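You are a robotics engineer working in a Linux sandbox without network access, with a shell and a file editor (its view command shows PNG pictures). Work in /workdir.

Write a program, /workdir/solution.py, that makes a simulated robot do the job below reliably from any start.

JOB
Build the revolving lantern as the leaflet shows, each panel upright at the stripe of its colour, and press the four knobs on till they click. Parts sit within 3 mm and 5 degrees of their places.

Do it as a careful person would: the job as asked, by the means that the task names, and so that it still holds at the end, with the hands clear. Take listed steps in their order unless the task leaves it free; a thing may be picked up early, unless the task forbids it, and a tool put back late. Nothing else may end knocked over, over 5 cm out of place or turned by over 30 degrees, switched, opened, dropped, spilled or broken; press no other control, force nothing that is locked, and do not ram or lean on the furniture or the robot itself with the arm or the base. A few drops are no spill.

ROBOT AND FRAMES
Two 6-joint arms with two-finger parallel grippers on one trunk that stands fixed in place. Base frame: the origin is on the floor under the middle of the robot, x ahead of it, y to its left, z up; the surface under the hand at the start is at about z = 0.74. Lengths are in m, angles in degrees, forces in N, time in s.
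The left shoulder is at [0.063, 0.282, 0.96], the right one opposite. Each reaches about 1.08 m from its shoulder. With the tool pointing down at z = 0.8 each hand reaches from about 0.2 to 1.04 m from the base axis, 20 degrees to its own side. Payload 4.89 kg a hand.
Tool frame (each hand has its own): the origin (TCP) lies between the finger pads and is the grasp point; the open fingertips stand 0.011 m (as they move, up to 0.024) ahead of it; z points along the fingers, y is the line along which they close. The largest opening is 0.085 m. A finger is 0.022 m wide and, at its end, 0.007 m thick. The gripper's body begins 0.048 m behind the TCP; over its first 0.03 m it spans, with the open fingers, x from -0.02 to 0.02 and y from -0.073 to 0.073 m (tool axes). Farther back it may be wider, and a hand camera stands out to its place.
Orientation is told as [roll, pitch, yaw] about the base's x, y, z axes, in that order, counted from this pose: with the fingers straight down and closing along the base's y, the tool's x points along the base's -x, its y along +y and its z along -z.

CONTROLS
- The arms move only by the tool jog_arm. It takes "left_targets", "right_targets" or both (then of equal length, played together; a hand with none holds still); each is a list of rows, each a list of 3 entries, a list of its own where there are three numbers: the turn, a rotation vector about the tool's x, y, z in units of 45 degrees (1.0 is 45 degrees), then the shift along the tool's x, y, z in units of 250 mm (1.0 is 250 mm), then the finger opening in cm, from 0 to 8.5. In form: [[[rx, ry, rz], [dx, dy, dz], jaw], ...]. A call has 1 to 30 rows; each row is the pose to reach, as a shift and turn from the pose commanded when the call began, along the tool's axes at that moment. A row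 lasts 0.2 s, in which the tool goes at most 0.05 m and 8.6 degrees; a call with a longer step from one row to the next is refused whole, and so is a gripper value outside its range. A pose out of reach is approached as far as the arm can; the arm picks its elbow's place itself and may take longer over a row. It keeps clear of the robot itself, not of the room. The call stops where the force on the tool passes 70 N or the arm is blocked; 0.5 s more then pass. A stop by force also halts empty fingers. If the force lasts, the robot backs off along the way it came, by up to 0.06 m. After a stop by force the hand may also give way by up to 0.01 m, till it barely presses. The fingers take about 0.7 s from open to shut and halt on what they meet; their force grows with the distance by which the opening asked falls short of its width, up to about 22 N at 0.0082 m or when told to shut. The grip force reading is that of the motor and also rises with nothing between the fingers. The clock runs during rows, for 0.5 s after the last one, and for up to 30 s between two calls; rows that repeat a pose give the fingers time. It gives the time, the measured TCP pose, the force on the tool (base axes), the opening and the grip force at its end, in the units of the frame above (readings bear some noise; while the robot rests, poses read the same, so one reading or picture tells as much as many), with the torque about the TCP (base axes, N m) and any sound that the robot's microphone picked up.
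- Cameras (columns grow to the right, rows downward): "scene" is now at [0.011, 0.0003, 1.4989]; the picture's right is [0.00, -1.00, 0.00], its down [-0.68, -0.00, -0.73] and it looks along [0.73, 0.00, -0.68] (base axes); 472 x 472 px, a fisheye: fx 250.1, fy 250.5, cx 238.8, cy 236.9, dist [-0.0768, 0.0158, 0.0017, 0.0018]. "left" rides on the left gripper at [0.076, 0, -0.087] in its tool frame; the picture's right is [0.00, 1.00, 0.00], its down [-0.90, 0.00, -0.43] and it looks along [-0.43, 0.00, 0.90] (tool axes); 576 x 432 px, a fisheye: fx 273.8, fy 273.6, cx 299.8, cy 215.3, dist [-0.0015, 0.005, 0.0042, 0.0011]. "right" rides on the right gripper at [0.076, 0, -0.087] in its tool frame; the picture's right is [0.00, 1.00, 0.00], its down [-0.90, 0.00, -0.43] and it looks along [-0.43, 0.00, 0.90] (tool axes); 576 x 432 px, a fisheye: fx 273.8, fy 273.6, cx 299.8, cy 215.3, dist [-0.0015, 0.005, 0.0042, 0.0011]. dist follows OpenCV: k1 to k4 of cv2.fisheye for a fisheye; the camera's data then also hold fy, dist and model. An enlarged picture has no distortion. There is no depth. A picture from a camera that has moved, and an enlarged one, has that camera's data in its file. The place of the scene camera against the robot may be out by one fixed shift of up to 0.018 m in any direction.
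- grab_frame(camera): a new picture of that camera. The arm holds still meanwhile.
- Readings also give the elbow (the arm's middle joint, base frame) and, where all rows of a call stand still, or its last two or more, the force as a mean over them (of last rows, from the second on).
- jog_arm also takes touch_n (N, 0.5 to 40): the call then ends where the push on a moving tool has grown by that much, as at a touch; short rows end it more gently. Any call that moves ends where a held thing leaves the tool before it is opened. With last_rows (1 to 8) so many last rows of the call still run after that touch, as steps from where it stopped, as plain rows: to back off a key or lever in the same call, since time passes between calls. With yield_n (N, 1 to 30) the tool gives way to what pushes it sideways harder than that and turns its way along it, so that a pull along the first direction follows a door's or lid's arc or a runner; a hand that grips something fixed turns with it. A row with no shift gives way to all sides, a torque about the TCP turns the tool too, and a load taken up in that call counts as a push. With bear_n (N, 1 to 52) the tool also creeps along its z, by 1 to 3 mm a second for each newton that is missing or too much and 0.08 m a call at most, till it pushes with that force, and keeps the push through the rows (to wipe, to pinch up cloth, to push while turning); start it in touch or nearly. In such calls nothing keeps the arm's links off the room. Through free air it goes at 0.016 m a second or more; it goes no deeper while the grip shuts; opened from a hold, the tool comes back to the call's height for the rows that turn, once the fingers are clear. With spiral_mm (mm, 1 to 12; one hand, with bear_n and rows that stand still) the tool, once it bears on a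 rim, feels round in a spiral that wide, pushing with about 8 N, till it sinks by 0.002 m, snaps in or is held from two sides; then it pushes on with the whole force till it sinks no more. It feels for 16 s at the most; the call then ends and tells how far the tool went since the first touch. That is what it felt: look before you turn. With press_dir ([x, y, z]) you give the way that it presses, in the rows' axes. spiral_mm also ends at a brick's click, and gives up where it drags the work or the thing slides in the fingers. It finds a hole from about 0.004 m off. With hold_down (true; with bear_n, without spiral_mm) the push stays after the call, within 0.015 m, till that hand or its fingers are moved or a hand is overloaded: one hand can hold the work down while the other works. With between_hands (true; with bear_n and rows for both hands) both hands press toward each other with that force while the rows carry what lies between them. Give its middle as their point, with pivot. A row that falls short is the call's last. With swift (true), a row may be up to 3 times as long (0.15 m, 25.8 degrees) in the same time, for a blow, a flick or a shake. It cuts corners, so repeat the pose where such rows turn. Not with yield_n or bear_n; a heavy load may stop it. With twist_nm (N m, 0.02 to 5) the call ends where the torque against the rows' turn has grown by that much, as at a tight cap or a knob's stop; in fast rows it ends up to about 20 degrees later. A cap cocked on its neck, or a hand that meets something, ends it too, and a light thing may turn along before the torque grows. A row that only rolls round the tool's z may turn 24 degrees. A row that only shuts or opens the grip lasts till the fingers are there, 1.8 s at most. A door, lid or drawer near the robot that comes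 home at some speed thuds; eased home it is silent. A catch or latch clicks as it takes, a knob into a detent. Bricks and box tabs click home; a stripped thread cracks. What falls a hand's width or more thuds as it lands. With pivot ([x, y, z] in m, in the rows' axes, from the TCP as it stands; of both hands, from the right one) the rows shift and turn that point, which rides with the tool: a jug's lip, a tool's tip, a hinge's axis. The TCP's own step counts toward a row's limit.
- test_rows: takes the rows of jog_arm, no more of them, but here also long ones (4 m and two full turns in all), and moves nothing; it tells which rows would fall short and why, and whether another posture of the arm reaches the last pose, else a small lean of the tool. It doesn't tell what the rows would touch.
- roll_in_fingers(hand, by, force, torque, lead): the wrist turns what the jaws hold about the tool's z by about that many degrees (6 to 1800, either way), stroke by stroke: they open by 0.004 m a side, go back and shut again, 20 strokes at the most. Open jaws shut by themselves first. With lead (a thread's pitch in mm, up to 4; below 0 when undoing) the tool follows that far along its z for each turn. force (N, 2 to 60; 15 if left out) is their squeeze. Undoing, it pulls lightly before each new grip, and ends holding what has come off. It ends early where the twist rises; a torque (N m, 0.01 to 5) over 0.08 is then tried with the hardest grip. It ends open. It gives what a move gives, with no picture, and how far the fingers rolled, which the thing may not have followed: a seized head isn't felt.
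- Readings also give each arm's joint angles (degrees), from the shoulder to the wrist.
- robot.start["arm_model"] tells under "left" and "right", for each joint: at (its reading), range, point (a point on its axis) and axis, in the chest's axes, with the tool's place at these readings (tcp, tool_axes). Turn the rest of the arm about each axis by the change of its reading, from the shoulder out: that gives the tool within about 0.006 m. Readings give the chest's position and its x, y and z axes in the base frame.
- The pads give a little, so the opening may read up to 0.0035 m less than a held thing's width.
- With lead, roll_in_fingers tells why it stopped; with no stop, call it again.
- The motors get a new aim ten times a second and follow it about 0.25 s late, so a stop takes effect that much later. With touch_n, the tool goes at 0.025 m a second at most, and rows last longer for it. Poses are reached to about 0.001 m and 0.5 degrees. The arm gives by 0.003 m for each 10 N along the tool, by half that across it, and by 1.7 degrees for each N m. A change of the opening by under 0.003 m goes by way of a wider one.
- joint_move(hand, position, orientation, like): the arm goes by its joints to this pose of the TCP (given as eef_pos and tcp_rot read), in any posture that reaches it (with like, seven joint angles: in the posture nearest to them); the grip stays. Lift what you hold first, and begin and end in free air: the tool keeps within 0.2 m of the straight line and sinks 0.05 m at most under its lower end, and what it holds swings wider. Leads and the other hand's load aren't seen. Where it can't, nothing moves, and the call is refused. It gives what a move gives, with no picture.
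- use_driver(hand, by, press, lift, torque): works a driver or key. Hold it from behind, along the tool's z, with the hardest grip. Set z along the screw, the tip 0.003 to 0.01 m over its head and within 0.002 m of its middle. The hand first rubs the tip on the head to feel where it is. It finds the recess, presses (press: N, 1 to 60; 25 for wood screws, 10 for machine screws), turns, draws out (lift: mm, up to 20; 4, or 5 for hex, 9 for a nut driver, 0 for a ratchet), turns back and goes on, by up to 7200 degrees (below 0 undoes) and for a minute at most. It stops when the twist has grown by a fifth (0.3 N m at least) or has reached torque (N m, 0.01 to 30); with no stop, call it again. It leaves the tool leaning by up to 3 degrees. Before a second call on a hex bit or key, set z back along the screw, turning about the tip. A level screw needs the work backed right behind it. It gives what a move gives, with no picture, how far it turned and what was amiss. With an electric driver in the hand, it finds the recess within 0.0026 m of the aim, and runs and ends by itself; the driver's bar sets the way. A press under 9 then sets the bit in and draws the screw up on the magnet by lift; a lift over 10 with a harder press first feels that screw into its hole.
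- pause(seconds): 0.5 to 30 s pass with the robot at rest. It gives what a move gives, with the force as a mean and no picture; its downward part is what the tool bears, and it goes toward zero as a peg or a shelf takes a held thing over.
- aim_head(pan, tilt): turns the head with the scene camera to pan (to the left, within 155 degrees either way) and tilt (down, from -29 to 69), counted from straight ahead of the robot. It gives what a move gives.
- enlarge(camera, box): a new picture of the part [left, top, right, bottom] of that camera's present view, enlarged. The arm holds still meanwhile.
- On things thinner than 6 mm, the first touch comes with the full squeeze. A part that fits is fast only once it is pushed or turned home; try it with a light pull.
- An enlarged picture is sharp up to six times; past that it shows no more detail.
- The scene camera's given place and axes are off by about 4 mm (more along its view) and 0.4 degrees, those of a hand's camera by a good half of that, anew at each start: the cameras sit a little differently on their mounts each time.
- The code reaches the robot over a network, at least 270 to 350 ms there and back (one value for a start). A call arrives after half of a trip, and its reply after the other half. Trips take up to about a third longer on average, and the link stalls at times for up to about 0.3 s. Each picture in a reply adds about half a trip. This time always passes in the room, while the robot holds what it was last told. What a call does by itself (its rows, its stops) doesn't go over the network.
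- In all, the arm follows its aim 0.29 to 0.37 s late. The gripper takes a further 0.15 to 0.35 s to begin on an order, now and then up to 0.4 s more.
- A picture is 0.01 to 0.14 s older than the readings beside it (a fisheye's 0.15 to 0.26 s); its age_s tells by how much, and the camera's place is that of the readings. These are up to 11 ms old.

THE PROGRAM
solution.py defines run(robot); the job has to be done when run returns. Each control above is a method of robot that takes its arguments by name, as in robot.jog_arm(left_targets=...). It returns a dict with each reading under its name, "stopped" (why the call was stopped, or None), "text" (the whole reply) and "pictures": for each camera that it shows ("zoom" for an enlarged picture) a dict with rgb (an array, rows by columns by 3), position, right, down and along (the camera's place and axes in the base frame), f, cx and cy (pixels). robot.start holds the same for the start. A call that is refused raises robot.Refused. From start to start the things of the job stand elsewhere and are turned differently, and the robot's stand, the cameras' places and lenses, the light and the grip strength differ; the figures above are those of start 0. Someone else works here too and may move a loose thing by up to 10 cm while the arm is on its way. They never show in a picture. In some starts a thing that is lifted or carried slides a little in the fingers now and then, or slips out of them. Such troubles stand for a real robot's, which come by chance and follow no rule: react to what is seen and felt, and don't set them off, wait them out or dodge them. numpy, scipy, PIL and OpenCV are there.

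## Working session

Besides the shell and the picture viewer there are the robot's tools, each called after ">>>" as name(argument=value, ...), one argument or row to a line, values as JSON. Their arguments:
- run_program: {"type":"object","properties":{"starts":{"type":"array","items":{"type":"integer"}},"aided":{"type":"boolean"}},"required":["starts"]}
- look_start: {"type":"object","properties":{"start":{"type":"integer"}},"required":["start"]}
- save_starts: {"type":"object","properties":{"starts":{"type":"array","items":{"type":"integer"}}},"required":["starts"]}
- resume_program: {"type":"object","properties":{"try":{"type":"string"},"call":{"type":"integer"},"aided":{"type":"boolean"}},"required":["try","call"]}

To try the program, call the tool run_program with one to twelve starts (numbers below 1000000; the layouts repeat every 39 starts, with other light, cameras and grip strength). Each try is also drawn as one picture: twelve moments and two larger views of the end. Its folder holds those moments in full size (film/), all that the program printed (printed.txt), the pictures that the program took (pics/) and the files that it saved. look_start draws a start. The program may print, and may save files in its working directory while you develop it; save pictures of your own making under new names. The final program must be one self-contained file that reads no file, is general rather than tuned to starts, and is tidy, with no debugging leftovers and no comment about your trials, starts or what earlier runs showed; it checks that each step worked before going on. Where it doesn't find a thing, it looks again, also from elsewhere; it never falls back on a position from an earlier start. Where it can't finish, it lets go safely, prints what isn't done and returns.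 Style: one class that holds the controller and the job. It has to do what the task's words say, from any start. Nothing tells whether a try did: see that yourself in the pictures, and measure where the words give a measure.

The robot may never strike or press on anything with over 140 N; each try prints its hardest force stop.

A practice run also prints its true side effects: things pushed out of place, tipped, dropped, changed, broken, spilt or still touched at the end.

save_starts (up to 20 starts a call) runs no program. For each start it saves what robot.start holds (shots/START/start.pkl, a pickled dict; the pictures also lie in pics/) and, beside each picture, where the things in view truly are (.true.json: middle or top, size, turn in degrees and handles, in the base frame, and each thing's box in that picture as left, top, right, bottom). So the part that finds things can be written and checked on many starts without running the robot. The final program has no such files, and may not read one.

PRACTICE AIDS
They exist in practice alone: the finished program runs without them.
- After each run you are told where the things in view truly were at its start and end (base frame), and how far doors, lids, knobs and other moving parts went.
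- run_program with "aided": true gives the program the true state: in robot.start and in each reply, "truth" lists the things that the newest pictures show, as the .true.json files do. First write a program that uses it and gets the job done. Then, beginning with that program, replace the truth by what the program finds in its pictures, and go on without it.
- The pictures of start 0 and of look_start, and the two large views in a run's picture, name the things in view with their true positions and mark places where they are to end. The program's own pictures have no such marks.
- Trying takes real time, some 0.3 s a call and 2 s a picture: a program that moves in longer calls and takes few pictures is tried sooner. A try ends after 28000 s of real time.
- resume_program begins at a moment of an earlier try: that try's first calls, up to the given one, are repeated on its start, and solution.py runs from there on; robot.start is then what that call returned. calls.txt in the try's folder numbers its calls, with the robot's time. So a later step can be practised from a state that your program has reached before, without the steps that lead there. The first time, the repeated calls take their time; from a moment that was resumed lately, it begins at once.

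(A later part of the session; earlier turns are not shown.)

```bash
cd /workdir && sed -n 1,360p src/e_builder.py
```

```text
# -------------------------------------------------------------------------------------- builder

class LanternBuilder:
    """The controller and the job. A step that goes wrong raises RuntimeError."""

    def __init__(self, robot):
        self.robot = robot
        self.readings = start = dict(robot.start)
        self.lens = start["pictures"]
        self.shoulder = {hand: start["chest position"] + np.dot(
            start["arm_model"][hand]["point"][0], start["chest axes"]) for hand in HANDS}
        self.aim = {hand: self.tool(hand) for hand in HANDS}
        self.jaw = dict.fromkeys(HANDS, WIDE_OPEN)
        self.mount_error = dict.fromkeys(HANDS, np.eye(4))
        self.load = dict.fromkeys(HANDS)
        self.table = 0.74
        self.fixtures = placed(pose_at(self.table * Z), [block((550, 1300), 800, (0, 190))])
        self.things = {}
        self.built = {}
        self.drawn = {}
        for kind in ("floor", "post block", "rack", "frame", "drum", "candle"):
            self.add_thing(kind, kind)
        for k in range(4):
            self.add_thing(f"knob {k}", "knob")
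            self.add_thing(f"post {k}", "post", "post block", (0, POST_SLOTS[k], 11), -90, 19)
            self.add_thing(f"panel {k}", "panel", "rack", (PANEL_SLOTS[k], 0, 8), 0, 18)

    # ---------------------------------------------------------------------------- what is where

    def add_thing(self, name, kind, holder=None, position=(0, 0, 0), yaw=0, sunk=0):
        self.things[name] = Record(kind=kind, pose=pose_at(np.array(position) * MM, yaw),
                                   holder=holder, sunk=sunk * MM, colour=None)

    def contents(self, holder):
        return [name for name, thing in self.things.items() if thing.holder == holder]

    def relocate(self, name, pose):
        """Notes a thing's new pose; what stands in it goes along."""
        change = pose @ inverse(self.things[name].pose)
        for other in [name, *self.contents(name)]:
            self.things[other].pose = change @ self.things[other].pose

    def solids(self, names):
        return [solid for name in names for solid in
                placed(self.things[name].pose, SHAPES[self.things[name].kind].solids)]

    def outline(self, names):
        return np.concatenate([carry(self.things[name].pose, SHAPES[self.things[name].kind].skeleton)
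                               for name in names])

    def obstacles(self, left_out=(), extra=()):
        names = [name for name in self.things if name not in left_out]
        table = placed(pose_at(self.table * Z), [block((500, 1400), 900, (-50, 0))])
        return Record(solids=self.solids(names) + self.fixtures + table + list(extra),
                      points=self.outline(names))

    def seat(self, place):
        return self.things[place.holder].pose @ place.seat if place.holder else place.seat

    def height(self, name, place):
        """How far a part is above its seat."""
        return self.things[name].pose[2, 3] - self.seat(place)[2, 3]

    def parts_for(self, place):
        """The parts that fit a place of the lantern and are not yet built in."""
        return [name for name, thing in self.things.items() if name not in self.built.values()
                and (thing.kind, thing.colour) == (place.kind, place.colour)]

    def held(self, hand):
        return [self.load[hand].name] if self.load[hand] else []

    def arm_solids(self, hand):
        """An arm from its elbow on."""
        tool, arm = self.tool(hand), self.posture(hand, self.tool(hand))
        links = [solid for point in (arm.links[14::3] if arm else ())
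                 for solid in placed(pose_at(point), [rod(60, 60)])]
        return placed(tool, gripper_solids(self.gap(hand))) + links

    # ------------------------------------------------------------------------------------ moving

    def tool(self, hand):
        return tool_at(self.readings[f"{hand}_eef_pos"], *self.readings[f"{hand}_tcp_rot"][::-1])

    def gap(self, hand):
        return float(np.clip(self.readings[f"{hand}_finger_gap"], 0, WIDE_OPEN))

    def posture(self, hand, pose):
        return arm_posture(self.shoulder[hand], SIDE[hand], pose)

    def take_readings(self, reply):
        self.readings.update(reply)
        for hand, load in self.load.items():
            if load:
                self.things[load.name].pose = self.tool(hand) @ load.in_hand

    def jog(self, hand, poses, **options):
        """Takes a tool through poses, one a row; tells whether it was stopped on the way."""
        for first in range(0, len(poses), 30):
            chunk = poses[first:first + 30]
            rows = [[(Rotation.from_matrix(step[:3, :3]).as_rotvec(degrees=True) / 45).tolist(),
                     (step[:3, 3] / 0.25).tolist(), self.jaw[hand] * 100]
                    for step in inverse(self.aim[hand]) @ np.array(chunk)]
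            self.take_readings(self.robot.jog_arm(**{f"{hand}_targets": rows}, **options))
            tool, stopped = self.tool(hand), bool(self.readings["stopped"])
            strayed = gap_between(chunk[-1], tool) > 0.005 or turn_between(chunk[-1], tool) > 2
            self.aim[hand] = between(chunk[-1], tool, 1 if stopped or strayed else 0.05)
            self.check_load(hand)
            if stopped:
                return True
        return False

    def check_load(self, hand):
        load = self.load[hand]
        if load and self.gap(hand) < 0.4 * load.kit.width:
            self.load[hand] = self.things[load.name].holder = None
            raise RuntimeError(f"{load.name} slipped out of the fingers")

    def glide(self, hand, goal, way=None):
        """Goes through free air, straight or along the way that a function of 0 to 1 gives."""
        start = self.aim[hand]
        way = way or (lambda share: between(start, goal, share))
        turn = sum(turn_between(way(share), way(share + 0.25)) for share in (0, 0.25, 0.5, 0.75))
        count = int(np.ceil(max(gap_between(start, goal) / 0.025, turn / 4.5))) + 1
        shares = (1 - np.cos(np.linspace(0, np.pi, count + 1)[1:])) / 2
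        if self.jog(hand, [way(share) for share in shares] + [goal]):
            raise RuntimeError(f"the {hand} arm was stopped: {self.readings['stopped']}")

    def feel(self, hand, goal, force, pace=0.004):
        """Goes straight toward a pose by the pace a row; tells whether it touched on the way."""
        start = self.aim[hand]
        shares = np.linspace(0, 1, int(gap_between(start, goal) / pace) + 2)[1:]
        return self.jog(hand, [between(start, goal, share) for share in shares], touch_n=force)

    def set_jaw(self, hand, opening):
        self.jaw[hand] = min(opening, WIDE_OPEN)
        self.jog(hand, [self.aim[hand]])

    def body(self, opening, load=None):
        """What moves with a tool, in its frame; the pads' very tips may come close to things."""
        solids = gripper_solids(opening)
        for pad in solids[:2]:
            pad.pose[2, 3] -= 0.004
        if load:
            solids += placed(load.in_hand, SHAPES[self.things[load.name].kind].solids)
        return Record(solids=solids, points=skeleton(solids, 0.012))

    def room(self, hand, pose, body, obstacles):
        """The least distance from an arm to the obstacles; below zero if it cannot be there."""
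        arm = self.posture(hand, pose)
        if arm is None:
            return -1.0
        return min(distance(carry(pose, body.points), obstacles.solids).min(),
                   distance(carry(inverse(pose), obstacles.points), body.solids).min(),
                   distance(arm.links[12:], obstacles.solids).min() - LINK_RADIUS)

    def coordinates(self, hand, pose):
        """A tool's position and angles, with the yaw counted the way its wrist has to turn."""
        angles, arm = tool_angles(pose), self.posture(hand, pose)
        if arm is not None:
            angles[0] = arm.heading + arm.turn + wrap(angles[0] - arm.heading - arm.turn)
        return np.r_[pose[:3, 3], angles]

    def route(self, hand, goal):
        """The stops of a clear way to a pose; it runs above the things wherever the arm can."""
        body = self.body(self.gap(hand), self.load[hand])
        obstacles = self.obstacles(self.held(hand), self.arm_solids(OTHER[hand]))
        ends = np.array([self.coordinates(hand, pose) for pose in (self.aim[hand], goal)])

        def room_at(stop):
            return self.room(hand, tool_at(stop[:3], *stop[3:]), body, obstacles)

        def is_clear(first, second):
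            length = np.linalg.norm(second[:3] - first[:3]) + 0.003 * abs(second - first)[3:].sum()
            share = 0
            while share < 1:
                stop = first + share * (second - first)
                room = room_at(stop)
                away = np.linalg.norm(ends[:, :3] - stop[:3], axis=1)
                if room < min(0.018, *(end_rooms - 0.003 + 0.15 * away)):
                    return False
                share += np.clip(room, 0.006, 0.04) / (length + 1e-6)
            return True

        end_rooms = np.array([room_at(end) for end in ends])
        under = -carry(goal, body.points)[:, 2].min() + goal[2, 3]
        clear_height = self.table + TALLEST + under
        stops = [*ends] + [np.r_[end[0] - back, end[1], height, end[3:]] for end in ends
                           for back in (0, 0.04, 0.1) for height in (end[2], clear_height + 0.025)]
        random = np.random.default_rng(0)
        for _ in range(120):
            stop = ends[0] + np.clip(random.uniform(-0.3, 1.3), 0, 1) * (ends[1] - ends[0])
            stops.append(stop + np.r_[random.uniform((-0.25, -0.2, -0.02), (0.1, 0.2, 0.2)), 0, 0, 0])
        stops = np.array([stop for k, stop in enumerate(stops)
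                          if k < 2 or self.posture(hand, tool_at(stop[:3], *stop[3:]))])
        low = np.clip((clear_height + 0.02 - stops[:, 2]) / 0.04, 0, 1)
        steps = stops[:, None] - stops
        costs = (np.linalg.norm(steps[..., :3], axis=2) + 0.05
                 + np.linalg.norm(steps[..., :2], axis=2) * 2 * np.maximum(low[:, None], low))
        cleared = set()
        for _ in range(400):
            before = dijkstra(costs, indices=1, return_predecessors=True)[1]
            path = [0]
            while path[-1] >= 0 and path[-1] != 1:
                path.append(before[path[-1]])
            if path[-1] < 0:
                break
            for first, second in set(zip(path, path[1:])) - cleared:
                if first > 1 and room_at(stops[first]) < 0.005:
                    costs[first] = costs[:, first] = np.inf
                elif not is_clear(stops[first], stops[second]):
                    costs[first, second] = costs[second, first] = np.inf
                else:
                    cleared.add((first, second))
            if cleared.issuperset(zip(path, path[1:])):
                return stops[path]
        raise RuntimeError(f"there is no clear way for the {hand} hand")

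    def travel(self, hand, goal):
        if gap_between(self.aim[hand], goal) < 0.004 and turn_between(self.aim[hand], goal) < 2:
            return
        for stop in self.route(hand, goal)[1:]:
            start = self.coordinates(hand, self.aim[hand])
            start[3] = stop[3] + wrap(start[3] - stop[3]) if abs(stop - start)[3] > 350 else start[3]

            def way(share, start=start, stop=stop):
                mixed = start + share * (stop - start)
                return tool_at(mixed[:3], *mixed[3:])

            self.glide(hand, way(1), way)

    def park(self, hand):
        self.travel(hand, tool_at((0.5, SIDE[hand] * 0.5, self.table + 0.38)))

    def station(self, hand):
        """Sends a hand to where it sees the lantern from the side."""
        bearing = -SIDE[hand] * 42
        floor = self.things["floor"].pose[:3, 3]
        self.travel(hand, tool_at(floor + carry(pose_at(yaw=bearing), (-0.29, 0, 0.33)), bearing, -35))
        self.open_wide(hand)

    def open_wide(self, hand):
        if self.jaw[hand] < WIDE_OPEN and not self.load[hand]:
            self.set_jaw(hand, WIDE_OPEN)

    def move_in(self, hand, goal):
        """Travels to a pose, after the other arm has made room for it."""
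        other = OTHER[hand]
        arm = Record(solids=self.arm_solids(other), points=self.tool(other)[None, :3, 3])
        beyond = SIDE[other] * (goal[1, 3] - self.things["floor"].pose[1, 3])
        if beyond > 0.13 or self.room(hand, goal, self.body(WIDE_OPEN), arm) < 0.05:
            self.park(other)
        self.travel(hand, goal)

    # ------------------------------------------------------------------------------------ seeing

    def look(self, hands, points=None):
        """Shots from the hands' cameras, enlarged to take in the points, or else wide ones."""
        self.take_readings(self.robot.pause(seconds=0.5))
        shots = []
        for hand in hands:
            lens, tool = self.lens[hand], self.tool(hand)
            size = np.array(lens["rgb"].shape[1::-1])
            corner, side = np.array([lens["cx"] - 165, 0]), 330
            if points is not None:
                rays = unit(carry(inverse(tool @ CAMERA_MOUNT), points))
                pixels = (lens["cx"], lens["cy"]) + lens["f"] * unit(rays[:, :2]) * np.arccos(rays[:, 2:])
                low, high = np.clip([pixels.min(0) - 12, pixels.max(0) + 12], 0, size)
                side = int(np.clip((high - low).max(), 96, 400))
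                corner = np.clip((low + high - side) / 2, 0, size - side)
            box = [int(edge) for edge in (*corner, *corner + side)]
            picture = self.robot.enlarge(camera=hand, box=box)["pictures"]["zoom"]
            solids = placed(tool, gripper_solids(self.gap(hand))[:-3]) + self.arm_solids(OTHER[hand])
            shots.append(make_shot(picture, tool, self.mount_error[hand], solids))
        return shots

    def fit(self, name, shots, spread=None, pivot=None):
        """Measures a thing near where it is thought to be."""
        thing = self.things[name]
        others = self.solids(other for other in self.things if other != name)
        for shot in shots:
            shot.blockers = shot.hands + others
        return fit_shape(SHAPES[thing.kind], thing.pose, shots, spread or STANDING[thing.kind], pivot)

    def confirm(self, name, shots, spread=None):
        """Notes a thing's measured pose if it is about where it is thought to be."""
        fit = self.fit(name, shots, spread)
        if fit.match > GOOD_MATCH:
            self.relocate(name, fit.pose)
        return fit.match > GOOD_MATCH

    def overviews(self, spots):
        """Wide shots of the table, from above each spot and from above its mirror image."""
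        shots = []
        for hand in HANDS:
            self.park(OTHER[hand])
            for x, y in spots:
                self.travel(hand, tool_at((x, SIDE[hand] * y, self.table + 0.4), 0, -8))
                self.open_wide(hand)
                shots += self.look([hand])
                shots[-1].hands += self.solids(self.contents("hand"))
                add_colours(shots[-1], self.table)
        return shots

    def search(self, name, shots):
        """Looks for a thing all over the table, first by its colours and then by its edges."""
        kind, last = self.things[name].kind, self.things[name].pose
        others = self.solids(other for other, thing in self.things.items()
                             if name not in (other, thing.holder))
        found = []
        for score, pose in search_table(SHAPES[kind], shots, self.table, 7 if kind == "knob" else 3):
            if score < 0.3 or distance(pose[None, :3, 3] + 0.005 * Z, others)[0] < 0.003:
                continue
            for yaw in (0, 90) if kind == "rack" else (0,):
                self.relocate(name, pose @ pose_at(yaw=wrap(yaw_of(pose) + yaw, 180) - yaw_of(pose))
                              if yaw else pose)
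                fit = self.fit(name, shots)
                self.relocate(name, fit.pose)
                matches = [fit.match] + [self.fit(part, shots).match for part in self.contents(name)]
                if fit.match > GOOD_MATCH:
                    found.append((score * np.mean(matches), fit.pose))
        merit, pose = max(found, key=lambda entry: entry[0], default=(0, last))
        self.relocate(name, pose if merit > 0.35 else last)
        return merit > 0.35

    def survey(self):
        """Finds all things that stand on the table or in a holder; gives those that it cannot."""
        for spots in OVERVIEW_SPOTS:
            shots = self.overviews(spots)
            loose = [name for name, thing in self.things.items() if thing.holder is None]
            missing = [name for name in loose if not self.confirm(name, shots)]
            for name in missing:
                self.relocate(name, pose_at())
            missing = [name for name in missing if not self.search(name, shots)]
            missing += [name for holder in ("post block", "rack") for name in self.contents(holder)
                        if not self.confirm(name, shots)]
            if "rack" not in missing:
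                self.read_colours(shots)
            if not missing:
                break
        return missing

    def read_colours(self, shots):
        """Tells the panels in the rack apart by the colour along their upper edges."""
        names = [name for name in self.contents("rack") if self.things[name].colour is None]
        edge = np.array(list(product((0,), range(-55, 56, 10), (126, 128, 130)))) * MM
        shown = [{colour: sum(sample(shot.open * shot.colours[colour], project(
            shot, carry(self.things[name].pose, edge))).sum() for shot in shots)
                  for colour in STRIPES} for name in names]
        best = max(permutations(STRIPES, len(names)),
                   key=lambda colours: sum(seen[c] for seen, c in zip(shown, colours)))
        for name, colour in zip(names, best):
            self.things[name].colour = colour

    def floor_views(self, hand):
        """Tool poses from which a camera sees the floor in many ways, for its calibration."""
        middle = carry(self.things["floor"].pose, FLOOR_TOP * MM * Z)
        bearing = np.degrees(np.arctan2(*(middle - self.shoulder[hand])[1::-1]))
        body, obstacles = self.body(WIDE_OPEN), self.obstacles()
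```

```bash
cd /workdir && sed -n 360,720p src/e_builder.py
```

```text
        body, obstacles = self.body(WIDE_OPEN), self.obstacles()
        side = SIDE[hand]
        for swing, lean, spin, right, down, least in CALIBRATION_VIEWS:
            axes = tool_at((0, 0, 0), bearing - side * swing, -lean) @ pose_at(yaw=side * spin)
            ray = unit(np.array([*np.tan(np.radians([side * right, down])), 1]))
            for length in np.arange(least, 0.5, 0.02):
                pose = shifted(axes, middle - carry(axes @ CAMERA_MOUNT, length * ray))
                if self.room(hand, pose, body, obstacles) > 0.015:
                    yield pose
                    break

    def calibrate(self):
        """Finds the floor, and on its stripes how each hand's camera sits on its mount."""
        for spots in OVERVIEW_SPOTS:
            score, floor = search_table(SHAPES["floor"], self.overviews(spots[1:]), self.table, 1)[0]
            if score < 0.4:
                continue
            self.relocate("floor", floor)
            views = []
            for hand in HANDS[::-1]:
                self.park(OTHER[hand])
                for pose in self.floor_views(hand):
                    self.travel(hand, pose)
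                    views.append((hand, *self.look([hand], self.outline(["floor"]))))
            floor, errors, misfit = solve_mounts(floor, views)
            if misfit < 0.001:
                self.mount_error, self.table = errors, floor[2, 3]
                self.relocate("floor", floor)
                return
        raise RuntimeError("the lantern's floor was not found")

    # ---------------------------------------------------------------------------------- planning

    def stances(self, hand, kit, pose, rise):
        """The grips in which a hand reaches a thing at a pose, and can lift it and draw back."""
        crossing = max(0, -SIDE[hand] * pose[1, 3] - 0.05) / 0.15
        for grip in kit.grips:
            tool = pose @ grip.pose
            poses = (tool, shifted(tool, rise * Z), backed(tool, STAND_OFF))
            arms = [self.posture(hand, poses[1])]
            arms += [self.posture(hand, other) for other in poses[::2]] if arms[0] else []
            if all(arms) and min(arm.reach_left for arm in arms) > 0.008:
                stretch = max(0, 1 - min(arm.reach_left for arm in arms) / 0.04)
                turn = max(abs(arm.turn) for arm in arms)
                if turn < 164:
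                    yield Record(hand=hand, grip=grip, poses=poses, tightness=None,
                                 effort=(grip.tilt / 35) ** 2 + 2 * stretch ** 2
                                 + 0.4 * (turn / 180) ** 2 + 0.5 * crossing ** 2)

    def offers(self, names, place, kit=None):
        """The ways within reach to bring one of the parts to a place, the easiest first.

        With a kit of its own, the thing is slid along the table instead of being carried.
        """
        kind, slid = self.things[names[0]].kind, kit is not None
        kit, period = (kit, 360) if slid else (HANDLING[kind], SHAPES[kind].period or 1)
        offers = []
        for hand in HANDS:
            puts = {}
            for put in self.stances(hand, kit, self.seat(place), 0 if slid else place.entry + HOVER):
                puts.setdefault((put.grip.style, put.grip.yaw % period), []).append(put)
            for name in names if puts else ():
                thing = self.things[name]
                for take in self.stances(hand, kit, thing.pose, 0 if slid else thing.sunk + 0.012):
                    take.poses = take.poses[::2]
                    offers += [Record(effort=take.effort + put.effort, name=name, take=take, put=put)
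                               for put in puts.get((take.grip.style, take.grip.yaw % period), ())]
        return sorted(offers, key=lambda offer: offer.effort)

    def tightness(self, stance, body, left_out):
        if stance.tightness is None:
            obstacles = self.obstacles(left_out)
            room = min(self.room(stance.hand, pose, body, obstacles) for pose in stance.poses)
            stance.tightness = 6 * max(0, 1 - room / 0.014) ** 2 if room > 0.0015 else np.inf
        return stance.tightness

    def plan(self, names, place, kit=None):
        """The offer that is easiest, counting how close it comes to things."""
        offers = self.offers(names, place, kit)
        along = [other for other in self.things if kit and self.base(other) == self.base(names[0])]
        kit = kit or HANDLING[self.things[names[0]].kind]
        wide, narrow = self.body(kit.opening), self.body(kit.width + RELEASE)
        best, least = None, np.inf
        for offer in offers:
            if offer.effort >= least:
                break
            cost = offer.effort + self.tightness(offer.take, wide, [])
            if cost < least:
                cost += self.tightness(offer.put, narrow, [offer.name, *along])
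            if cost < least:
                best, least = offer, cost
        if best is None:
            raise RuntimeError(f"no hand can bring {names[0]} to where it belongs")
        return Record(name=best.name, hand=best.take.hand, kit=kit, grip=best.take.grip.pose,
                      turn=pose_at(yaw=best.put.grip.yaw - best.take.grip.yaw), cost=least)

    def base(self, name):
        """The thing on the table in which a thing stands, or else the thing itself."""
        return self.things[name].holder or name

    # ---------------------------------------------------------------------------------- handling

    def approach(self, plan):
        """Brings the open fingers to a thing, after a last look at it and its holder."""
        hand, thing = plan.hand, self.things[plan.name]
        self.station(OTHER[hand])
        self.move_in(hand, backed(thing.pose @ plan.grip, STAND_OFF))
        self.open_wide(hand)
        names = [name for name in (thing.holder, plan.name) if name]
        shots = self.look([hand], self.outline(names))
        if not all(self.confirm(name, shots) for name in names):
            raise RuntimeError(f"{plan.name} is not where it was")
        self.set_jaw(hand, plan.kit.opening)
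        goal = thing.pose @ plan.grip
        self.glide(hand, backed(goal, STAND_OFF - 0.015))
        if self.feel(hand, backed(goal, 0.003), 5):
            self.glide(hand, backed(self.aim[hand], STAND_OFF))
            raise RuntimeError(f"something is in the way of {plan.name}")
        if self.feel(hand, goal, 3, 0.001):
            self.glide(hand, shifted(self.aim[hand], 0.0015 * Z))

    def grasp(self, plan):
        self.approach(plan)
        self.set_jaw(plan.hand, 0)
        if not 0.4 * plan.kit.width < self.gap(plan.hand) < plan.kit.width + 0.004:
            self.let_go(plan.hand, plan.kit.opening)
            raise RuntimeError(f"the fingers missed {plan.name}")

    def let_go(self, hand, opening):
        self.load[hand] = None
        self.set_jaw(hand, opening)
        self.feel(hand, backed(self.aim[hand], 0.035), 8)
        self.glide(hand, backed(self.aim[hand], STAND_OFF - 0.035))

    def pick_up(self, plan):
        """Lifts a part clear of what it stands in; the plan becomes the hand's load."""
        self.grasp(plan)
        thing = self.things[plan.name]
        frame = self.things[thing.holder].pose if thing.holder else np.eye(4)
        plan.origin = place_in(thing.holder, inverse(frame) @ thing.pose, thing.sunk)
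        plan.in_hand, thing.holder = inverse(plan.grip), "hand"
        self.load[plan.hand] = plan
        self.feel(plan.hand, shifted(self.aim[plan.hand], (thing.sunk + 0.012) * thing.pose[:3, 2]), 15)

    def look_at(self, holder, name):
        """Shots of a part and its holder from both hands, made to agree on the holder."""
        shots = self.look(HANDS, self.outline([holder or name, name]))
        if holder and not self.confirm(holder, shots):
            raise RuntimeError(f"the {holder} is not where it was")
        for shot in shots if holder else ():
            fit = self.fit(holder, [shot], (0.5, 0.5, 0, 0, 0, 0))
            if fit.match > GOOD_MATCH:
                shot.pose = self.things[holder].pose @ inverse(fit.pose) @ shot.pose
        return shots

    def measure(self, load, place):
        """Measures a place and the part in the hand; gives the tool's pose for its seat."""
        shots = self.look_at(place.holder, load.name)
        self.check_load(load.hand)
        fit = self.fit(load.name, shots, IN_HAND, self.tool(load.hand))
        if fit.match > GOOD_MATCH:
            load.in_hand = inverse(self.tool(load.hand)) @ fit.pose
        return self.seat(place) @ load.turn @ inverse(load.in_hand)

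    def insert(self, load, place):
        """Lines the held part up over a place and feels it in; tells whether it reached its seat."""
        hand, entry = load.hand, place.entry
        self.move_in(hand, shifted(self.seat(place) @ load.turn @ load.grip, (entry + HOVER) * Z))
        if place.holder == "floor":
            self.station(OTHER[hand])
        self.glide(hand, shifted(self.measure(load, place), (entry + 0.007) * Z))
        for peck in PECKS:
            seated = shifted(self.measure(load, place), np.array([*peck, 0]) * MM)
            self.glide(hand, shifted(seated, (entry + 0.003) * Z))
            self.feel(hand, shifted(seated, (entry - 0.005) * Z), 2.5, 0.001)
            if self.height(load.name, place) < max(entry - 0.0015, 0.003) and self.lower(load, place):
                return True
            rise = entry + 0.007 - self.height(load.name, place)
            self.feel(hand, shifted(self.aim[hand], rise * Z), 15)
        return False

    def lower(self, load, place):
        """Slides a part that has entered its place down to its seat; tells whether it got there."""
        hand, force = load.hand, 3
        while force <= load.kit.push:
            height = self.height(load.name, place)
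            drop, pace = (min(height - 0.003, 0.04), 0.003) if height > 0.006 else (height + 0.005, 0.001)
            touched = self.feel(hand, shifted(self.aim[hand], -drop * Z), force, pace)
            if self.height(load.name, place) < 0.002:
                return True
            force += 1.5 * touched
            sideways = np.array(self.readings[f"{hand}_ft_force"]) * (1, 1, 0)
            if np.linalg.norm(sideways) > 2:
                self.glide(hand, shifted(self.aim[hand], 0.0003 * sideways))
        return False

    def leave(self, load, place):
        """Lets go of a part that stands in a place."""
        self.things[load.name].holder, self.things[load.name].sunk = place.holder, place.entry
        self.let_go(load.hand, load.kit.width + RELEASE)
        self.open_wide(load.hand)

    def put_back(self, load):
        load.turn = np.eye(4)
        if not self.insert(load, load.origin):
            raise RuntimeError(f"{load.name} does not go back to where it was")
        self.leave(load, load.origin)

    def verify(self, name, place):
        """Whether a part sits in its place."""
        thing = self.things[name]
        if not self.confirm(name, self.look_at("floor", name), SEATED):
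            return False
        seat = self.seat(place)
        period = SHAPES[thing.kind].period
        twist = wrap(yaw_of(thing.pose) - yaw_of(seat), period) if period else 0
        return gap_between(thing.pose, seat) < 0.0025 and max(lean_of(thing.pose), abs(twist)) < 4

    # ------------------------------------------------------------------- bringing things in reach

    def in_the_way(self, name, shift):
        """The things that something would run into if it were slid by a shift."""
        outline = self.outline([name, *self.contents(name)])
        outline = outline[outline[:, 2] < self.table + 0.04]
        steps = np.linspace(0, 1, int(np.linalg.norm(shift) / 0.01) + 2)
        swept = np.concatenate([outline + share * shift for share in steps])
        return [other for other, thing in self.things.items() if other != name and not thing.holder
                and distance(swept, self.solids([other])).min()
                < min(0.006, distance(outline, self.solids([other])).min() - 0.001)]

    def best_shift(self, name, effort):
        """The shift toward the robot that best trades its length against the effort after it."""
        start = self.things[name].pose
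        best, least = np.zeros(3), min(effort(), 20)
        for length, bearing in product(np.arange(0.01, 0.16, 0.01), (0, 8, -8, 15, -15)):
            shift = -length * (start @ pose_at(yaw=bearing))[:3, 0]
            cost = 0.3 + length / 0.05 + abs(bearing) / 30
            if cost < least:
                cost += sum(0.7 if self.things[other].kind in ("knob", "candle") else np.inf
                            for other in self.in_the_way(name, shift))
            if cost < least:
                self.relocate(name, shifted(start, shift))
                least, best = min((least, best), (cost + effort(), shift), key=lambda pair: pair[0])
                self.relocate(name, start)
        return best

    def set_aside(self, name, slider, shift):
        """Moves a small part to the nearest free spot out of the way of a thing that will slide."""
        start = self.things[name].pose
        taken = self.solids(other for other in self.things if other != name)
        taken += placed(pose_at(shift), self.solids([slider]))
        spots = start[:3, 3] + np.array([(x, y, 0) for radius in np.arange(0.04, 0.3, 0.02)
                                         for x, y in around(radius, 24)])
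        spots = spots[(distance(spots, taken) > 0.055) & (abs(spots[:, 0] - 0.8) < 0.15)]
        if not len(spots):
            raise RuntimeError(f"there is no free spot for {name}")
        place = place_in(None, pose_at(spots[0]))
        load = self.plan([name], place)
        self.pick_up(load)
        load.origin = place_in(None, place.seat @ load.turn)
        self.put_back(load)

    def slide(self, name, plan, shift, slack=0.0):
        """Slides the floor or the rack along the table, and notes how far it went."""
        hand, start = plan.hand, self.things[name].pose
        begin = self.tool(hand)
        self.feel(hand, shifted(self.aim[hand], shift + slack * unit(shift)), 14, 0.003)
        went = (self.tool(hand) - begin)[:3, 3] * (1, 1, 0)
        self.relocate(name, shifted(start, went - slack * unit(shift)))
        if slack:
            self.glide(hand, shifted(self.aim[hand], -slack * unit(shift)))
        self.let_go(hand, plan.kit.opening)
        self.open_wide(hand)
        found = self.confirm(name, self.look([hand], self.outline([name])), DRAGGED)
        self.drawn[name] = self.drawn.get(name, 0) + (self.things[name].pose - start)[:3, 3]
        if not found or gap_between(self.things[name].pose, shifted(start, shift)) > 0.012:
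            raise RuntimeError(f"the {name} did not slide as far as it should")

    def draw_nearer(self, name, handles, effort):
        """Draws the floor or the rack toward the robot by one of the handles, if that is of use."""
        shift = self.best_shift(name, effort)
        if not shift.any():
            return
        for other in self.in_the_way(name, shift):
            self.set_aside(other, name, shift)
        goal = place_in(None, shifted(self.things[handles[0]].pose, shift))
        plan = self.plan(handles[:1], goal, DRAWING[name])
        self.grasp(plan)
        self.slide(name, plan, shift)

    def bring_rack_in_reach(self):
        panels = sorted(self.contents("rack"), key=lambda name: self.things[name].pose[0, 3])
        farthest = self.things[panels[-1]]
        self.draw_nearer("rack", panels, lambda: 2 * min(
            (stance.effort for stance in self.stances("left", HANDLING["panel"], farthest.pose, 0.05)),
            default=np.inf))

    def bring_floor_in_reach(self):
        self.draw_nearer("floor", ["floor"], lambda: max(
            min((offer.effort for offer in self.offers(self.parts_for(place)[-1:], place)),
                default=np.inf) for place in FARTHEST_PLACES))

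    def shove_back(self, name):
        """Returns the floor or the rack to where it stood before it was drawn nearer."""
        if np.linalg.norm(self.drawn[name]) > 0.025:
            goal = place_in(None, shifted(self.things[name].pose, -self.drawn[name]))
            plan = self.plan([name], goal, SHOVING[name])
            self.approach(plan)
            self.slide(name, plan, -self.drawn[name], SHOVE_GAP * MM)

    # ----------------------------------------------------------------------------------- the job

    def prepare(self):
        self.calibrate()
        self.survey()
        self.fixtures = placed(self.things["floor"].pose, [block((240, 400), 280, (0, 340))])

    def mount(self, place):
        """Brings a part to its place in the lantern and makes sure that it sits there."""
        names = self.parts_for(place)
        names = [name for name in names if self.things[name].holder == "floor"] or names
        load = self.load["left"] or self.load["right"]
        if not load:
            load = self.plan(names, place)
            self.pick_up(load)
        if not self.insert(load, place):
            self.put_back(load)
            raise RuntimeError(f"{load.name} does not go into its place")
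        self.leave(load, place)
        if not self.verify(load.name, place):
            raise RuntimeError(f"{load.name} does not sit in its place")
        self.built[place.title] = load.name

    def attempt(self, step, *arguments):
        """Tries a step a few times, and looks over the whole table after each setback."""
        for count in range(ATTEMPTS):
            try:
                if count:
                    self.survey()
                return step(*arguments)
            except (RuntimeError, self.robot.Refused) as setback:
                print(f"Setback: {setback}.")
        raise RuntimeError("a step failed again and again")

    def build(self):
        self.prepare()
        self.attempt(self.bring_rack_in_reach)
        self.attempt(self.bring_floor_in_reach)
        for place in LEAFLET_STEPS:
            self.attempt(self.mount, place)
        for name in list(self.drawn)[::-1]:
            self.attempt(self.shove_back, name)
```

```bash
cd /workdir && cat mk.py dev.py off.py lg.sh x1.py
```

```text
# usage: mk.py            -> final solution.py
#        mk.py exp.py [state.pkl] -> dev build
import sys,glob,base64,zlib
src=''.join(open(f).read() for f in sorted(glob.glob('src/*.py')))
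if len(sys.argv)>1:
    r=None
    if len(sys.argv)>2: r=(int(sys.argv[2][-8:-4]),base64.b64encode(zlib.compress(open(sys.argv[2],'rb').read())).decode())
    src+=open('dev.py').read()+f'RESUME = {r!r}\n'+open(sys.argv[1]).read()
    if r: print('resume at call',r[0])
compile(src,'solution.py','exec'); open('solution.py','w').write(src); print(len(src.split('\n')),'lines')


# ================================================================ dev harness
import pickle, base64, time as _t, traceback, zlib
np.set_printoptions(precision=4, suppress=True, linewidth=170)
_log = open('log.txt', 'w')
_print = print
def log(*a): _print(*a, file=_log, flush=True)
def print(*a): _print(*a); log('PRINT', *a)
class Proxy:
    def __init__(s, robot, n=0): s.r, s.n, s.start, s.Refused, s.time = robot, n, robot.start, robot.Refused, 0
    def __getattr__(s, name):
        def call(**kw):
            r = getattr(s.r, name)(**kw); s.n += 1; s.time = r.get('time', s.time)
            if name == 'jog_arm':
                h = 'left' if 'left_targets' in kw else 'right'
                o = {k: v for k, v in kw.items() if not k.endswith('targets')}
                extra = {k: v for k, v in r.items() if not k.startswith(('left', 'right', 'chest', 'head', 'time', 'text', 'pictures', 'stopped'))}
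                log(f"   j{s.n} t{s.time} {h[0]} n{len(kw[h+'_targets'])} {o or ''} p{r[h+'_eef_pos']} r{r[h+'_tcp_rot']} F{r[h+'_ft_force']} T{r[h+'_wrist_torque']} g{r[h+'_finger_gap']}", extra or '', 'STOP ' + r['stopped'][:110] if r['stopped'] else '')
                notes = [l for l in r['text'].split('\n') if not l.startswith(('left', 'right', 'chest', 'head', 'time', 'stopped in'))]
                if notes: log('   NOTE', notes)
            return r
        return call
def overlay(shot, form, pose):
    im = np.ascontiguousarray(shot.image[:, :, ::-1].astype(np.uint8))
    rows, bold = visible_edges(form, pose, shot)
    if len(rows):
        px, _ = edge_pixels(shot, pose, rows); off, w = find_edges(shot, pose, rows, 1.5)
        for p, b, ww in zip(px, bold, w):
            cv2.circle(im, tuple((p * 16).astype(int).tolist()), 16, ((0, 255, 0) if b else (255, 255, 0)) if ww > .15 else ((255, 0, 255) if b else (255, 0, 0)), -1, cv2.LINE_AA, 4)
    return im
def vec(p): return np.r_[p[:3, 3] * 1000, Rotation.from_matrix(p[:3, :3]).as_rotvec(degrees=True)].round(2).tolist()
class Dev(LanternBuilder):
    def state(s): return {k: v for k, v in s.__dict__.items() if k != 'robot'}
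    def dump(s, tag):
        st = s.state(); st['readings'] = {k: v for k, v in st['readings'].items() if k != 'pictures'}
        st['lens'] = {h: dict(s.lens[h], rgb=np.zeros((432, 576, 0))) for h in HANDS}
        pickle.dump(st, open(f'{tag}_{s.robot.n:04d}.pkl', 'wb'))
    def look(s, hands, points=None):
        shots = super().look(hands, points)
        for k, (h, sh) in enumerate(zip(hands, shots)): sh.n = s.robot.n - len(hands) + 1 + k; sh.hand = h
        s.dump('look'); return shots
    def fit(s, name, shots, spread=None, pivot=None):
        t = _t.process_time(); f = super().fit(name, shots, spread, pivot); th = s.things[name]; pv = th.pose if pivot is None else pivot
        log(f"  fit {name} @{shots[0].n} m{f.match:.2f} d{vec(inverse(pv) @ f.pose @ inverse(th.pose) @ pv)} at{f.pose[:3,3]} {_t.process_time()-t:.1f}s")
        if len(shots) <= 2 and (len(shots) == 2 or name != "floor"): cv2.imwrite(f"fit_{shots[0].n:04d}_{name.replace(' ', '')}.jpg", np.hstack([overlay(sh, SHAPES[th.kind], f.pose) for sh in shots]), [1, 88])
        return f
    def best_shift(s, name, effort):
        t = _t.process_time(); r = super().best_shift(name, effort); log(' SHIFT', name, r, f'{_t.process_time()-t:.1f}s'); return r
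    def survey(s):
        r = super().survey(); log(' SURVEY missing', r); return r
    def plan(s, names, seat=None, kit=None):
        t = _t.process_time(); p = super().plan(names, seat, kit)
        log(' plan', names, p and (p.name, p.hand, tool_angles(p.grip).round(), p.grip[:3, 3], round(yaw_of(p.turn)), round(p.cost, 2)), f'{_t.process_time()-t:.1f}s'); return p
    def route(s, hand, goal):
        t = _t.process_time(); r = super().route(hand, goal); log(f'  route {hand} {len(r)-1} legs {_t.process_time()-t:.1f}s'); return r
    def mount(s, place):
        s.dump('state'); log(f'== MOUNT {place.title} call {s.robot.n} t{s.robot.time}'); return super().mount(place)
    def verify(s, name, place):
        ok = super().verify(name, place); log(' VERIFY', name, ok, vec(inverse(s.seat(place)) @ s.things[name].pose)); return ok
_solve = solve_mounts
def solve_mounts(floor, views):
    r = _solve(floor, views); log('CALIB', vec(r[0]), {h: vec(inverse(CAMERA_MOUNT) @ e @ CAMERA_MOUNT) for h, e in r[1].items()}, r[2], len(views)); return r
def upgrade(b):
    if not hasattr(b, 'drawn'):
        b.drawn = {}
        for t in b.things.values(): t.sunk = {'rack': .018, 'post block': .019}.get(t.holder, 0)
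def run(robot):
    if RESUME:
        b = Dev.__new__(Dev); b.__dict__.update(pickle.loads(zlib.decompress(base64.b64decode(RESUME[1])))); upgrade(b); b.robot = Proxy(robot, RESUME[0])
    else: b = Dev(Proxy(robot))
    try: experiment(b)
    except Exception: log(traceback.format_exc()); print(traceback.format_exc()[-400:])
    b.dump('end')
import json,glob,time,sys,pickle,os
exec(''.join(open(f).read() for f in sorted(glob.glob('/workdir/src/*.py'))))
np.set_printoptions(precision=4,suppress=True,linewidth=170)
_d=open('/workdir/dev.py').read(); exec(_d[_d.index('def overlay'):_d.index('class Dev')])
def pic(f):
    d=json.load(open(f.replace('.png','.json'))); d['rgb']=cv2.imread(f)[:,:,::-1].copy(); return d
def builder(f):
    b=LanternBuilder.__new__(LanternBuilder); b.__dict__.update(pickle.load(open(f,'rb'))); return b
def looks(run): return sorted(glob.glob(f'runs/{run}/look_*.pkl'))
def load(run,n):
    """builder and shots of the look that contains call n"""
    f=[f for f in looks(run) if int(f[-8:-4])>=n][0]; b=builder(f); last=int(f[-8:-4])
    calls=[l.split() for l in open(f'runs/{run}/calls.txt')]; en=[int(c[0]) for c in calls if c[-1]=='enlarge']
    zs=sorted(glob.glob(f'runs/{run}/pics/*_zoom.json'),key=lambda z:int(os.path.basename(z).split('_')[0])); en=en[len(en)-len(zs):]
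    shots=[]
    for k in ([last-1,last] if last-1 in en else [last]):
        p=pic(zs[en.index(k)].replace('.json','.png'))
        h=min(HANDS,key=lambda h:np.linalg.norm(b.tool(h)[:3,3]-p['position']))
        sol=placed(b.tool(h),gripper_solids(b.gap(h))[:-3])+placed(b.tool(OTHER[h]),gripper_solids(b.gap(OTHER[h])))
        s=make_shot(p,b.tool(h),b.mount_error[h],sol); s.hand=h; s.n=k; s.picture=p; shots.append(s)
    return b,shots
def tile(ims,cols):
    ims=ims+[ims[0]*0]*(-len(ims)%cols); return np.vstack([np.hstack(ims[i:i+cols]) for i in range(0,len(ims),cols)])
#!/bin/bash
# lg.sh run [from-pattern]
f=/workdir/runs/$1/log.txt
grep -v "route.* 1 legs" $f | sed 's/, /,/g; s/STOP stopped in row \([0-9]*\) ([a-z]* hand): the force on the tool changed.*/TOUCH\1/; s/touch_n/tn/' | cut -c1-170
def experiment(b):
    place=LEAFLET_STEPS[13]; b.dump('state')
    plan=b.plan([f'knob {k}' for k in range(4)],place); b.pick_up(plan); hand=plan.hand
    b.travel(hand, shifted(b.seat(place) @ plan.turn @ plan.grip, (.01 + HOVER) * Z))
    b.glide(hand, shifted(b.measure(plan, place), .017 * Z))
    seated=b.measure(plan,place); b.glide(hand,shifted(seated,.013*Z)); b.dump('state')
    for k in range(22):
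        b.jog(hand,[shifted(b.aim[hand],-.00105*Z)]*3); log('H',round(b.height(plan.name,place)*1e3,1))
        if b.readings[hand+'_ft_force'][2]>30: break
    b.leave(plan,place); b.verify(plan.name,place)
```

View /workdir/start0/pics/000_scene.png

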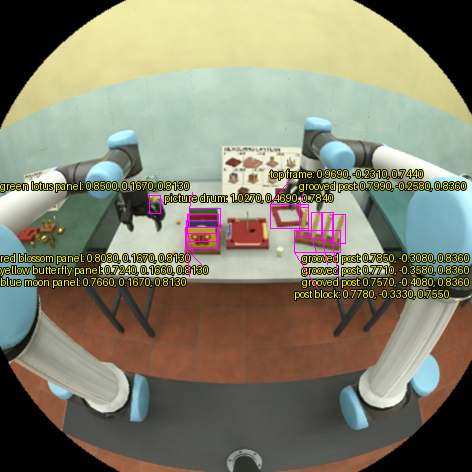

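```bash
cd /workdir && ls runs && ls runs/020_start0 | head -50 && cat runs/020_start0/log.txt | tail -70 | cut -c1-220; cat lay.py
```

```text
002_start1
003_start0
004_start0
005_start0
006_start0
007_start11
007_start15
007_start17
007_start2
007_start3
007_start9
008_start0
009_start0
010_start0
011_start0
012_start0
013_start0
014_start0
015_start0
016_start0
017_start0
018_start1
018_start11
018_start13
018_start15
018_start16
018_start19
018_start2
018_start3
018_start6
018_start7
018_start8
018_start9
019_start0
020_start0
calls.txt
end_0529.pkl
film
film.png
fit_0483_knob2.jpg
fit_0494_floor.jpg
fit_0494_knob2.jpg
fit_0498_floor.jpg
fit_0498_knob2.jpg
fit_0528_floor.jpg
fit_0528_knob2.jpg
log.txt
look_0483.pkl
look_0495.pkl
look_0499.pkl
look_0529.pkl
pics
printed.txt
solution.py
state_0478.pkl
state_0500.pkl
   j488 t1122.7 l n1  p[0.7089, 0.294, 0.7691] r[0.0, -9.8, 0.2] F[0.3, -0.4, 0.1] T[-0.01, -0.02, 0.02] g0.0184  
   j489 t1124.5 l n4 {'touch_n': 15} p[0.708, 0.2939, 0.7807] r[0.0, -9.8, 0.2] F[0.0, -1.0, -0.9] T[-0.04, 0.0, -0.01] g0.0184  
  route left 3 legs 0.6s
   j490 t1128.3 l n11  p[0.7094, 0.2939, 0.992] r[0.0, -9.8, 0.2] F[-0.4, -0.2, -0.1] T[0.02, -0.02, 0.0] g0.0184  
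   j491 t1132.9 l n18  p[0.7579, -0.0867, 0.9901] r[0.1, -9.8, 29.9] F[0.7, 0.5, 0.3] T[0.01, 0.01, -0.02] g0.0184  
   j492 t1134.5 l n3  p[0.7577, -0.0867, 0.971] r[0.1, -9.9, 29.9] F[-0.4, 0.1, -0.1] T[0.0, 0.01, -0.05] g0.0184  
  fit floor @494 m0.96 d[0.31, 0.22, 0.0, 0.0, 0.0, -0.01] at[ 0.8257 -0.0199  0.7389] 1.1s
  fit floor @494 m0.98 d[0.09, -0.12, 0.0, 0.0, 0.0, -0.0] at[ 0.8258 -0.02    0.7389] 0.3s
  fit floor @495 m0.93 d[-0.21, 0.21, 0.0, 0.0, 0.0, -0.0] at[ 0.8255 -0.0197  0.7389] 0.3s
  fit knob 2 @494 m0.78 d[-0.17, -0.28, 1.12, 0.18, -1.43, -0.0] at[ 0.7611 -0.0851  0.9414] 0.7s
   j496 t1141.2 l n3  p[0.7573, -0.0859, 0.9566] r[0.2, -8.6, 29.9] F[0.2, 0.7, 0.4] T[-0.02, -0.01, 0.0] g0.0184  
  fit floor @498 m0.96 d[-0.07, 0.07, 0.0, 0.0, 0.0, 0.03] at[ 0.8256 -0.0198  0.7389] 1.2s
  fit floor @498 m0.98 d[0.04, -0.27, 0.0, 0.0, 0.0, 0.0] at[ 0.8257 -0.0201  0.7389] 0.3s
  fit floor @499 m0.95 d[-0.05, 0.32, 0.0, 0.0, 0.0, 0.0] at[ 0.8256 -0.0195  0.7389] 0.3s
  fit knob 2 @498 m0.85 d[0.11, 0.02, -0.16, -0.01, -0.38, -0.0] at[ 0.7602 -0.0845  0.927 ] 0.7s
   j500 t1148.0 l n3  p[0.7576, -0.086, 0.9525] r[0.4, -8.2, 29.9] F[-0.4, 0.9, 0.2] T[0.0, -0.03, -0.01] g0.0184  
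   j501 t1149.5 l n3  p[0.7577, -0.086, 0.9516] r[0.4, -8.2, 29.9] F[0.4, 0.2, -0.2] T[0.03, -0.01, -0.02] g0.0184  
H 13.1
   j502 t1151.2 l n3  p[0.7576, -0.0859, 0.9508] r[0.4, -8.2, 29.8] F[0.6, 0.7, 0.3] T[0.03, 0.01, -0.02] g0.0184  
H 12.3
   j503 t1152.8 l n3  p[0.7574, -0.086, 0.9497] r[0.4, -8.2, 29.9] F[-0.6, 0.3, 1.0] T[0.0, 0.0, -0.04] g0.0184  
H 11.2
   j504 t1154.4 l n3  p[0.7578, -0.0862, 0.9476] r[0.4, -8.2, 29.8] F[0.2, 0.1, 0.1] T[0.0, 0.01, 0.0] g0.0184  
H 9.1
   j505 t1156.0 l n3  p[0.7574, -0.0862, 0.9467] r[0.4, -8.2, 29.9] F[0.1, 0.2, -0.4] T[0.0, 0.03, -0.02] g0.0184  
H 8.2
   j506 t1157.6 l n3  p[0.7576, -0.086, 0.9457] r[0.4, -8.2, 29.8] F[-0.1, 0.2, 1.0] T[0.0, 0.02, -0.02] g0.0184  
H 7.2
   j507 t1159.2 l n3  p[0.7576, -0.086, 0.9458] r[0.4, -8.2, 29.9] F[-0.2, 0.2, -0.8] T[-0.01, 0.0, 0.01] g0.0184  
H 7.3
   j508 t1160.8 l n3  p[0.7575, -0.0861, 0.9439] r[0.4, -8.2, 29.8] F[0.7, 0.5, -0.4] T[0.01, -0.01, 0.02] g0.0184  
H 5.4
   j509 t1162.4 l n3  p[0.7575, -0.0851, 0.9431] r[0.4, -8.2, 29.9] F[-0.2, -0.3, -0.7] T[0.03, -0.03, 0.01] g0.0184  
H 4.6
   j510 t1164.0 l n3  p[0.7575, -0.0851, 0.9431] r[0.4, -8.2, 29.9] F[-0.1, -0.6, -0.2] T[0.0, 0.01, -0.01] g0.0184  
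H 4.6
   j511 t1165.5 l n3  p[0.7585, -0.0851, 0.942] r[0.4, -8.2, 29.9] F[-0.1, -0.3, 0.0] T[0.04, -0.02, -0.03] g0.0184  
H 3.5
   j512 t1167.2 l n3  p[0.7585, -0.0851, 0.9413] r[0.4, -8.2, 29.9] F[-0.2, -0.1, 2.7] T[-0.01, -0.01, 0.02] g0.0184  
H 2.8
   j513 t1168.7 l n3  p[0.7585, -0.0853, 0.9405] r[0.4, -8.2, 29.9] F[-0.3, -0.3, -0.7] T[-0.03, 0.02, -0.03] g0.0184 {'heard': 'snap'} 
   NOTE ['heard: snap']
H 2.0
   j514 t1170.3 l n3  p[0.7585, -0.0854, 0.9404] r[0.4, -8.2, 29.9] F[0.1, -0.4, 2.6] T[-0.02, 0.01, 0.02] g0.0184  
H 1.9
   j515 t1171.9 l n3  p[0.7585, -0.0856, 0.9403] r[0.3, -8.3, 29.9] F[0.4, 0.1, 6.6] T[0.0, -0.04, 0.01] g0.0184  
H 1.8
   j516 t1173.5 l n3  p[0.7585, -0.0856, 0.9403] r[0.3, -8.3, 29.9] F[0.1, -0.8, 5.0] T[-0.01, 0.01, 0.01] g0.0184  
H 1.8
   j517 t1175.1 l n3  p[0.7585, -0.0858, 0.94] r[0.3, -8.3, 29.9] F[0.1, -0.3, 7.9] T[-0.04, -0.03, 0.05] g0.0184  
H 1.5
   j518 t1176.6 l n3  p[0.7588, -0.0862, 0.9393] r[0.2, -8.3, 29.9] F[-0.1, -0.9, 7.7] T[0.04, -0.01, 0.02] g0.0184  
H 0.8
   j519 t1178.2 l n3  p[0.7577, -0.0859, 0.9383] r[0.2, -8.3, 29.9] F[-0.1, 0.1, 8.9] T[-0.03, -0.01, 0.04] g0.0184  
H -0.2
   j520 t1179.8 l n3  p[0.758, -0.0857, 0.938] r[0.2, -8.4, 29.9] F[1.2, -0.6, 10.4] T[0.01, -0.01, 0.02] g0.0184  
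H -0.5
   j521 t1181.4 l n3  p[0.7582, -0.086, 0.9379] r[0.2, -8.4, 29.9] F[-0.3, -0.3, 10.7] T[-0.01, 0.0, 0.01] g0.0184  
H -0.6
   j522 t1183.0 l n3  p[0.7585, -0.0862, 0.9364] r[0.2, -8.4, 29.9] F[0.0, 0.0, 12.0] T[0.03, 0.01, 0.03] g0.0184  
H -2.1
   j523 t1185.0 l n1  p[0.7584, -0.0862, 0.9365] r[0.2, -8.4, 29.9] F[-0.3, 0.3, 0.3] T[0.0, 0.0, 0.01] g0.027  
   j524 t1187.8 l n9 {'touch_n': 8} p[0.7535, -0.0879, 0.965] r[0.4, -8.0, 29.9] F[0.3, -0.4, 0.3] T[-0.03, 0.0, -0.01] g0.027  
   j525 t1189.5 l n4  p[0.7485, -0.0898, 1.0048] r[0.4, -8.0, 29.9] F[-0.7, 0.1, 0.1] T[-0.01, 0.0, 0.01] g0.027  
   j526 t1191.8 l n1  p[0.7485, -0.0898, 1.0047] r[0.4, -8.0, 29.9] F[-0.3, -0.6, 0.5] T[-0.01, 0.0, 0.03] g0.0851  
  fit floor @528 m0.97 d[-0.06, -0.05, 0.0, 0.0, 0.0, -0.02] at[ 0.8256 -0.0199  0.7389] 1.2s
  fit floor @528 m0.98 d[0.04, -0.24, 0.0, 0.0, 0.0, -0.0] at[ 0.8256 -0.0201  0.7389] 0.3s
  fit floor @529 m0.96 d[-0.06, 0.28, 0.0, 0.0, 0.0, -0.0] at[ 0.8255 -0.0196  0.7389] 0.3s
  fit knob 2 @528 m0.92 d[-0.07, 0.33, 4.13, -0.18, -0.54, -0.0] at[ 0.761  -0.0846  0.9109] 0.5s
 VERIFY knob 2 True [0.42, 0.22, 2.04, 0.06, -0.78, 29.88]
import json,pickle,sys
def things(s):
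    T={}
    for c in ['scene','left','right']:
        for t in json.load(open(f'shots/{s}/pics/000_{c}.true.json'))['things']:
            T[(t['name'],tuple(t['centre']))]=t
    return list(T.values())
if __name__=='__main__':
  sizes={}
  for s in range(20):
    st=pickle.load(open(f'shots/{s}/start.pkl','rb'))
    print(s,'L',st['left_eef_pos'],st['left_tcp_rot'],'R',st['right_eef_pos'],st['right_tcp_rot'],st['head pan, tilt'])
    o=''
    for t in things(s):
        sizes.setdefault(t['name'],set()).add((tuple(t['size']),tuple(t['foot_top_z'])))
        o+=f"{t['name'].split()[0][:3]}{t['name'].split()[-1][:3]}({t['centre'][0]:.2f},{t['centre'][1]:.2f},{t['yaw']:.0f}) "
    print('   ',o)
  for k,v in sizes.items(): print(k,v)
```

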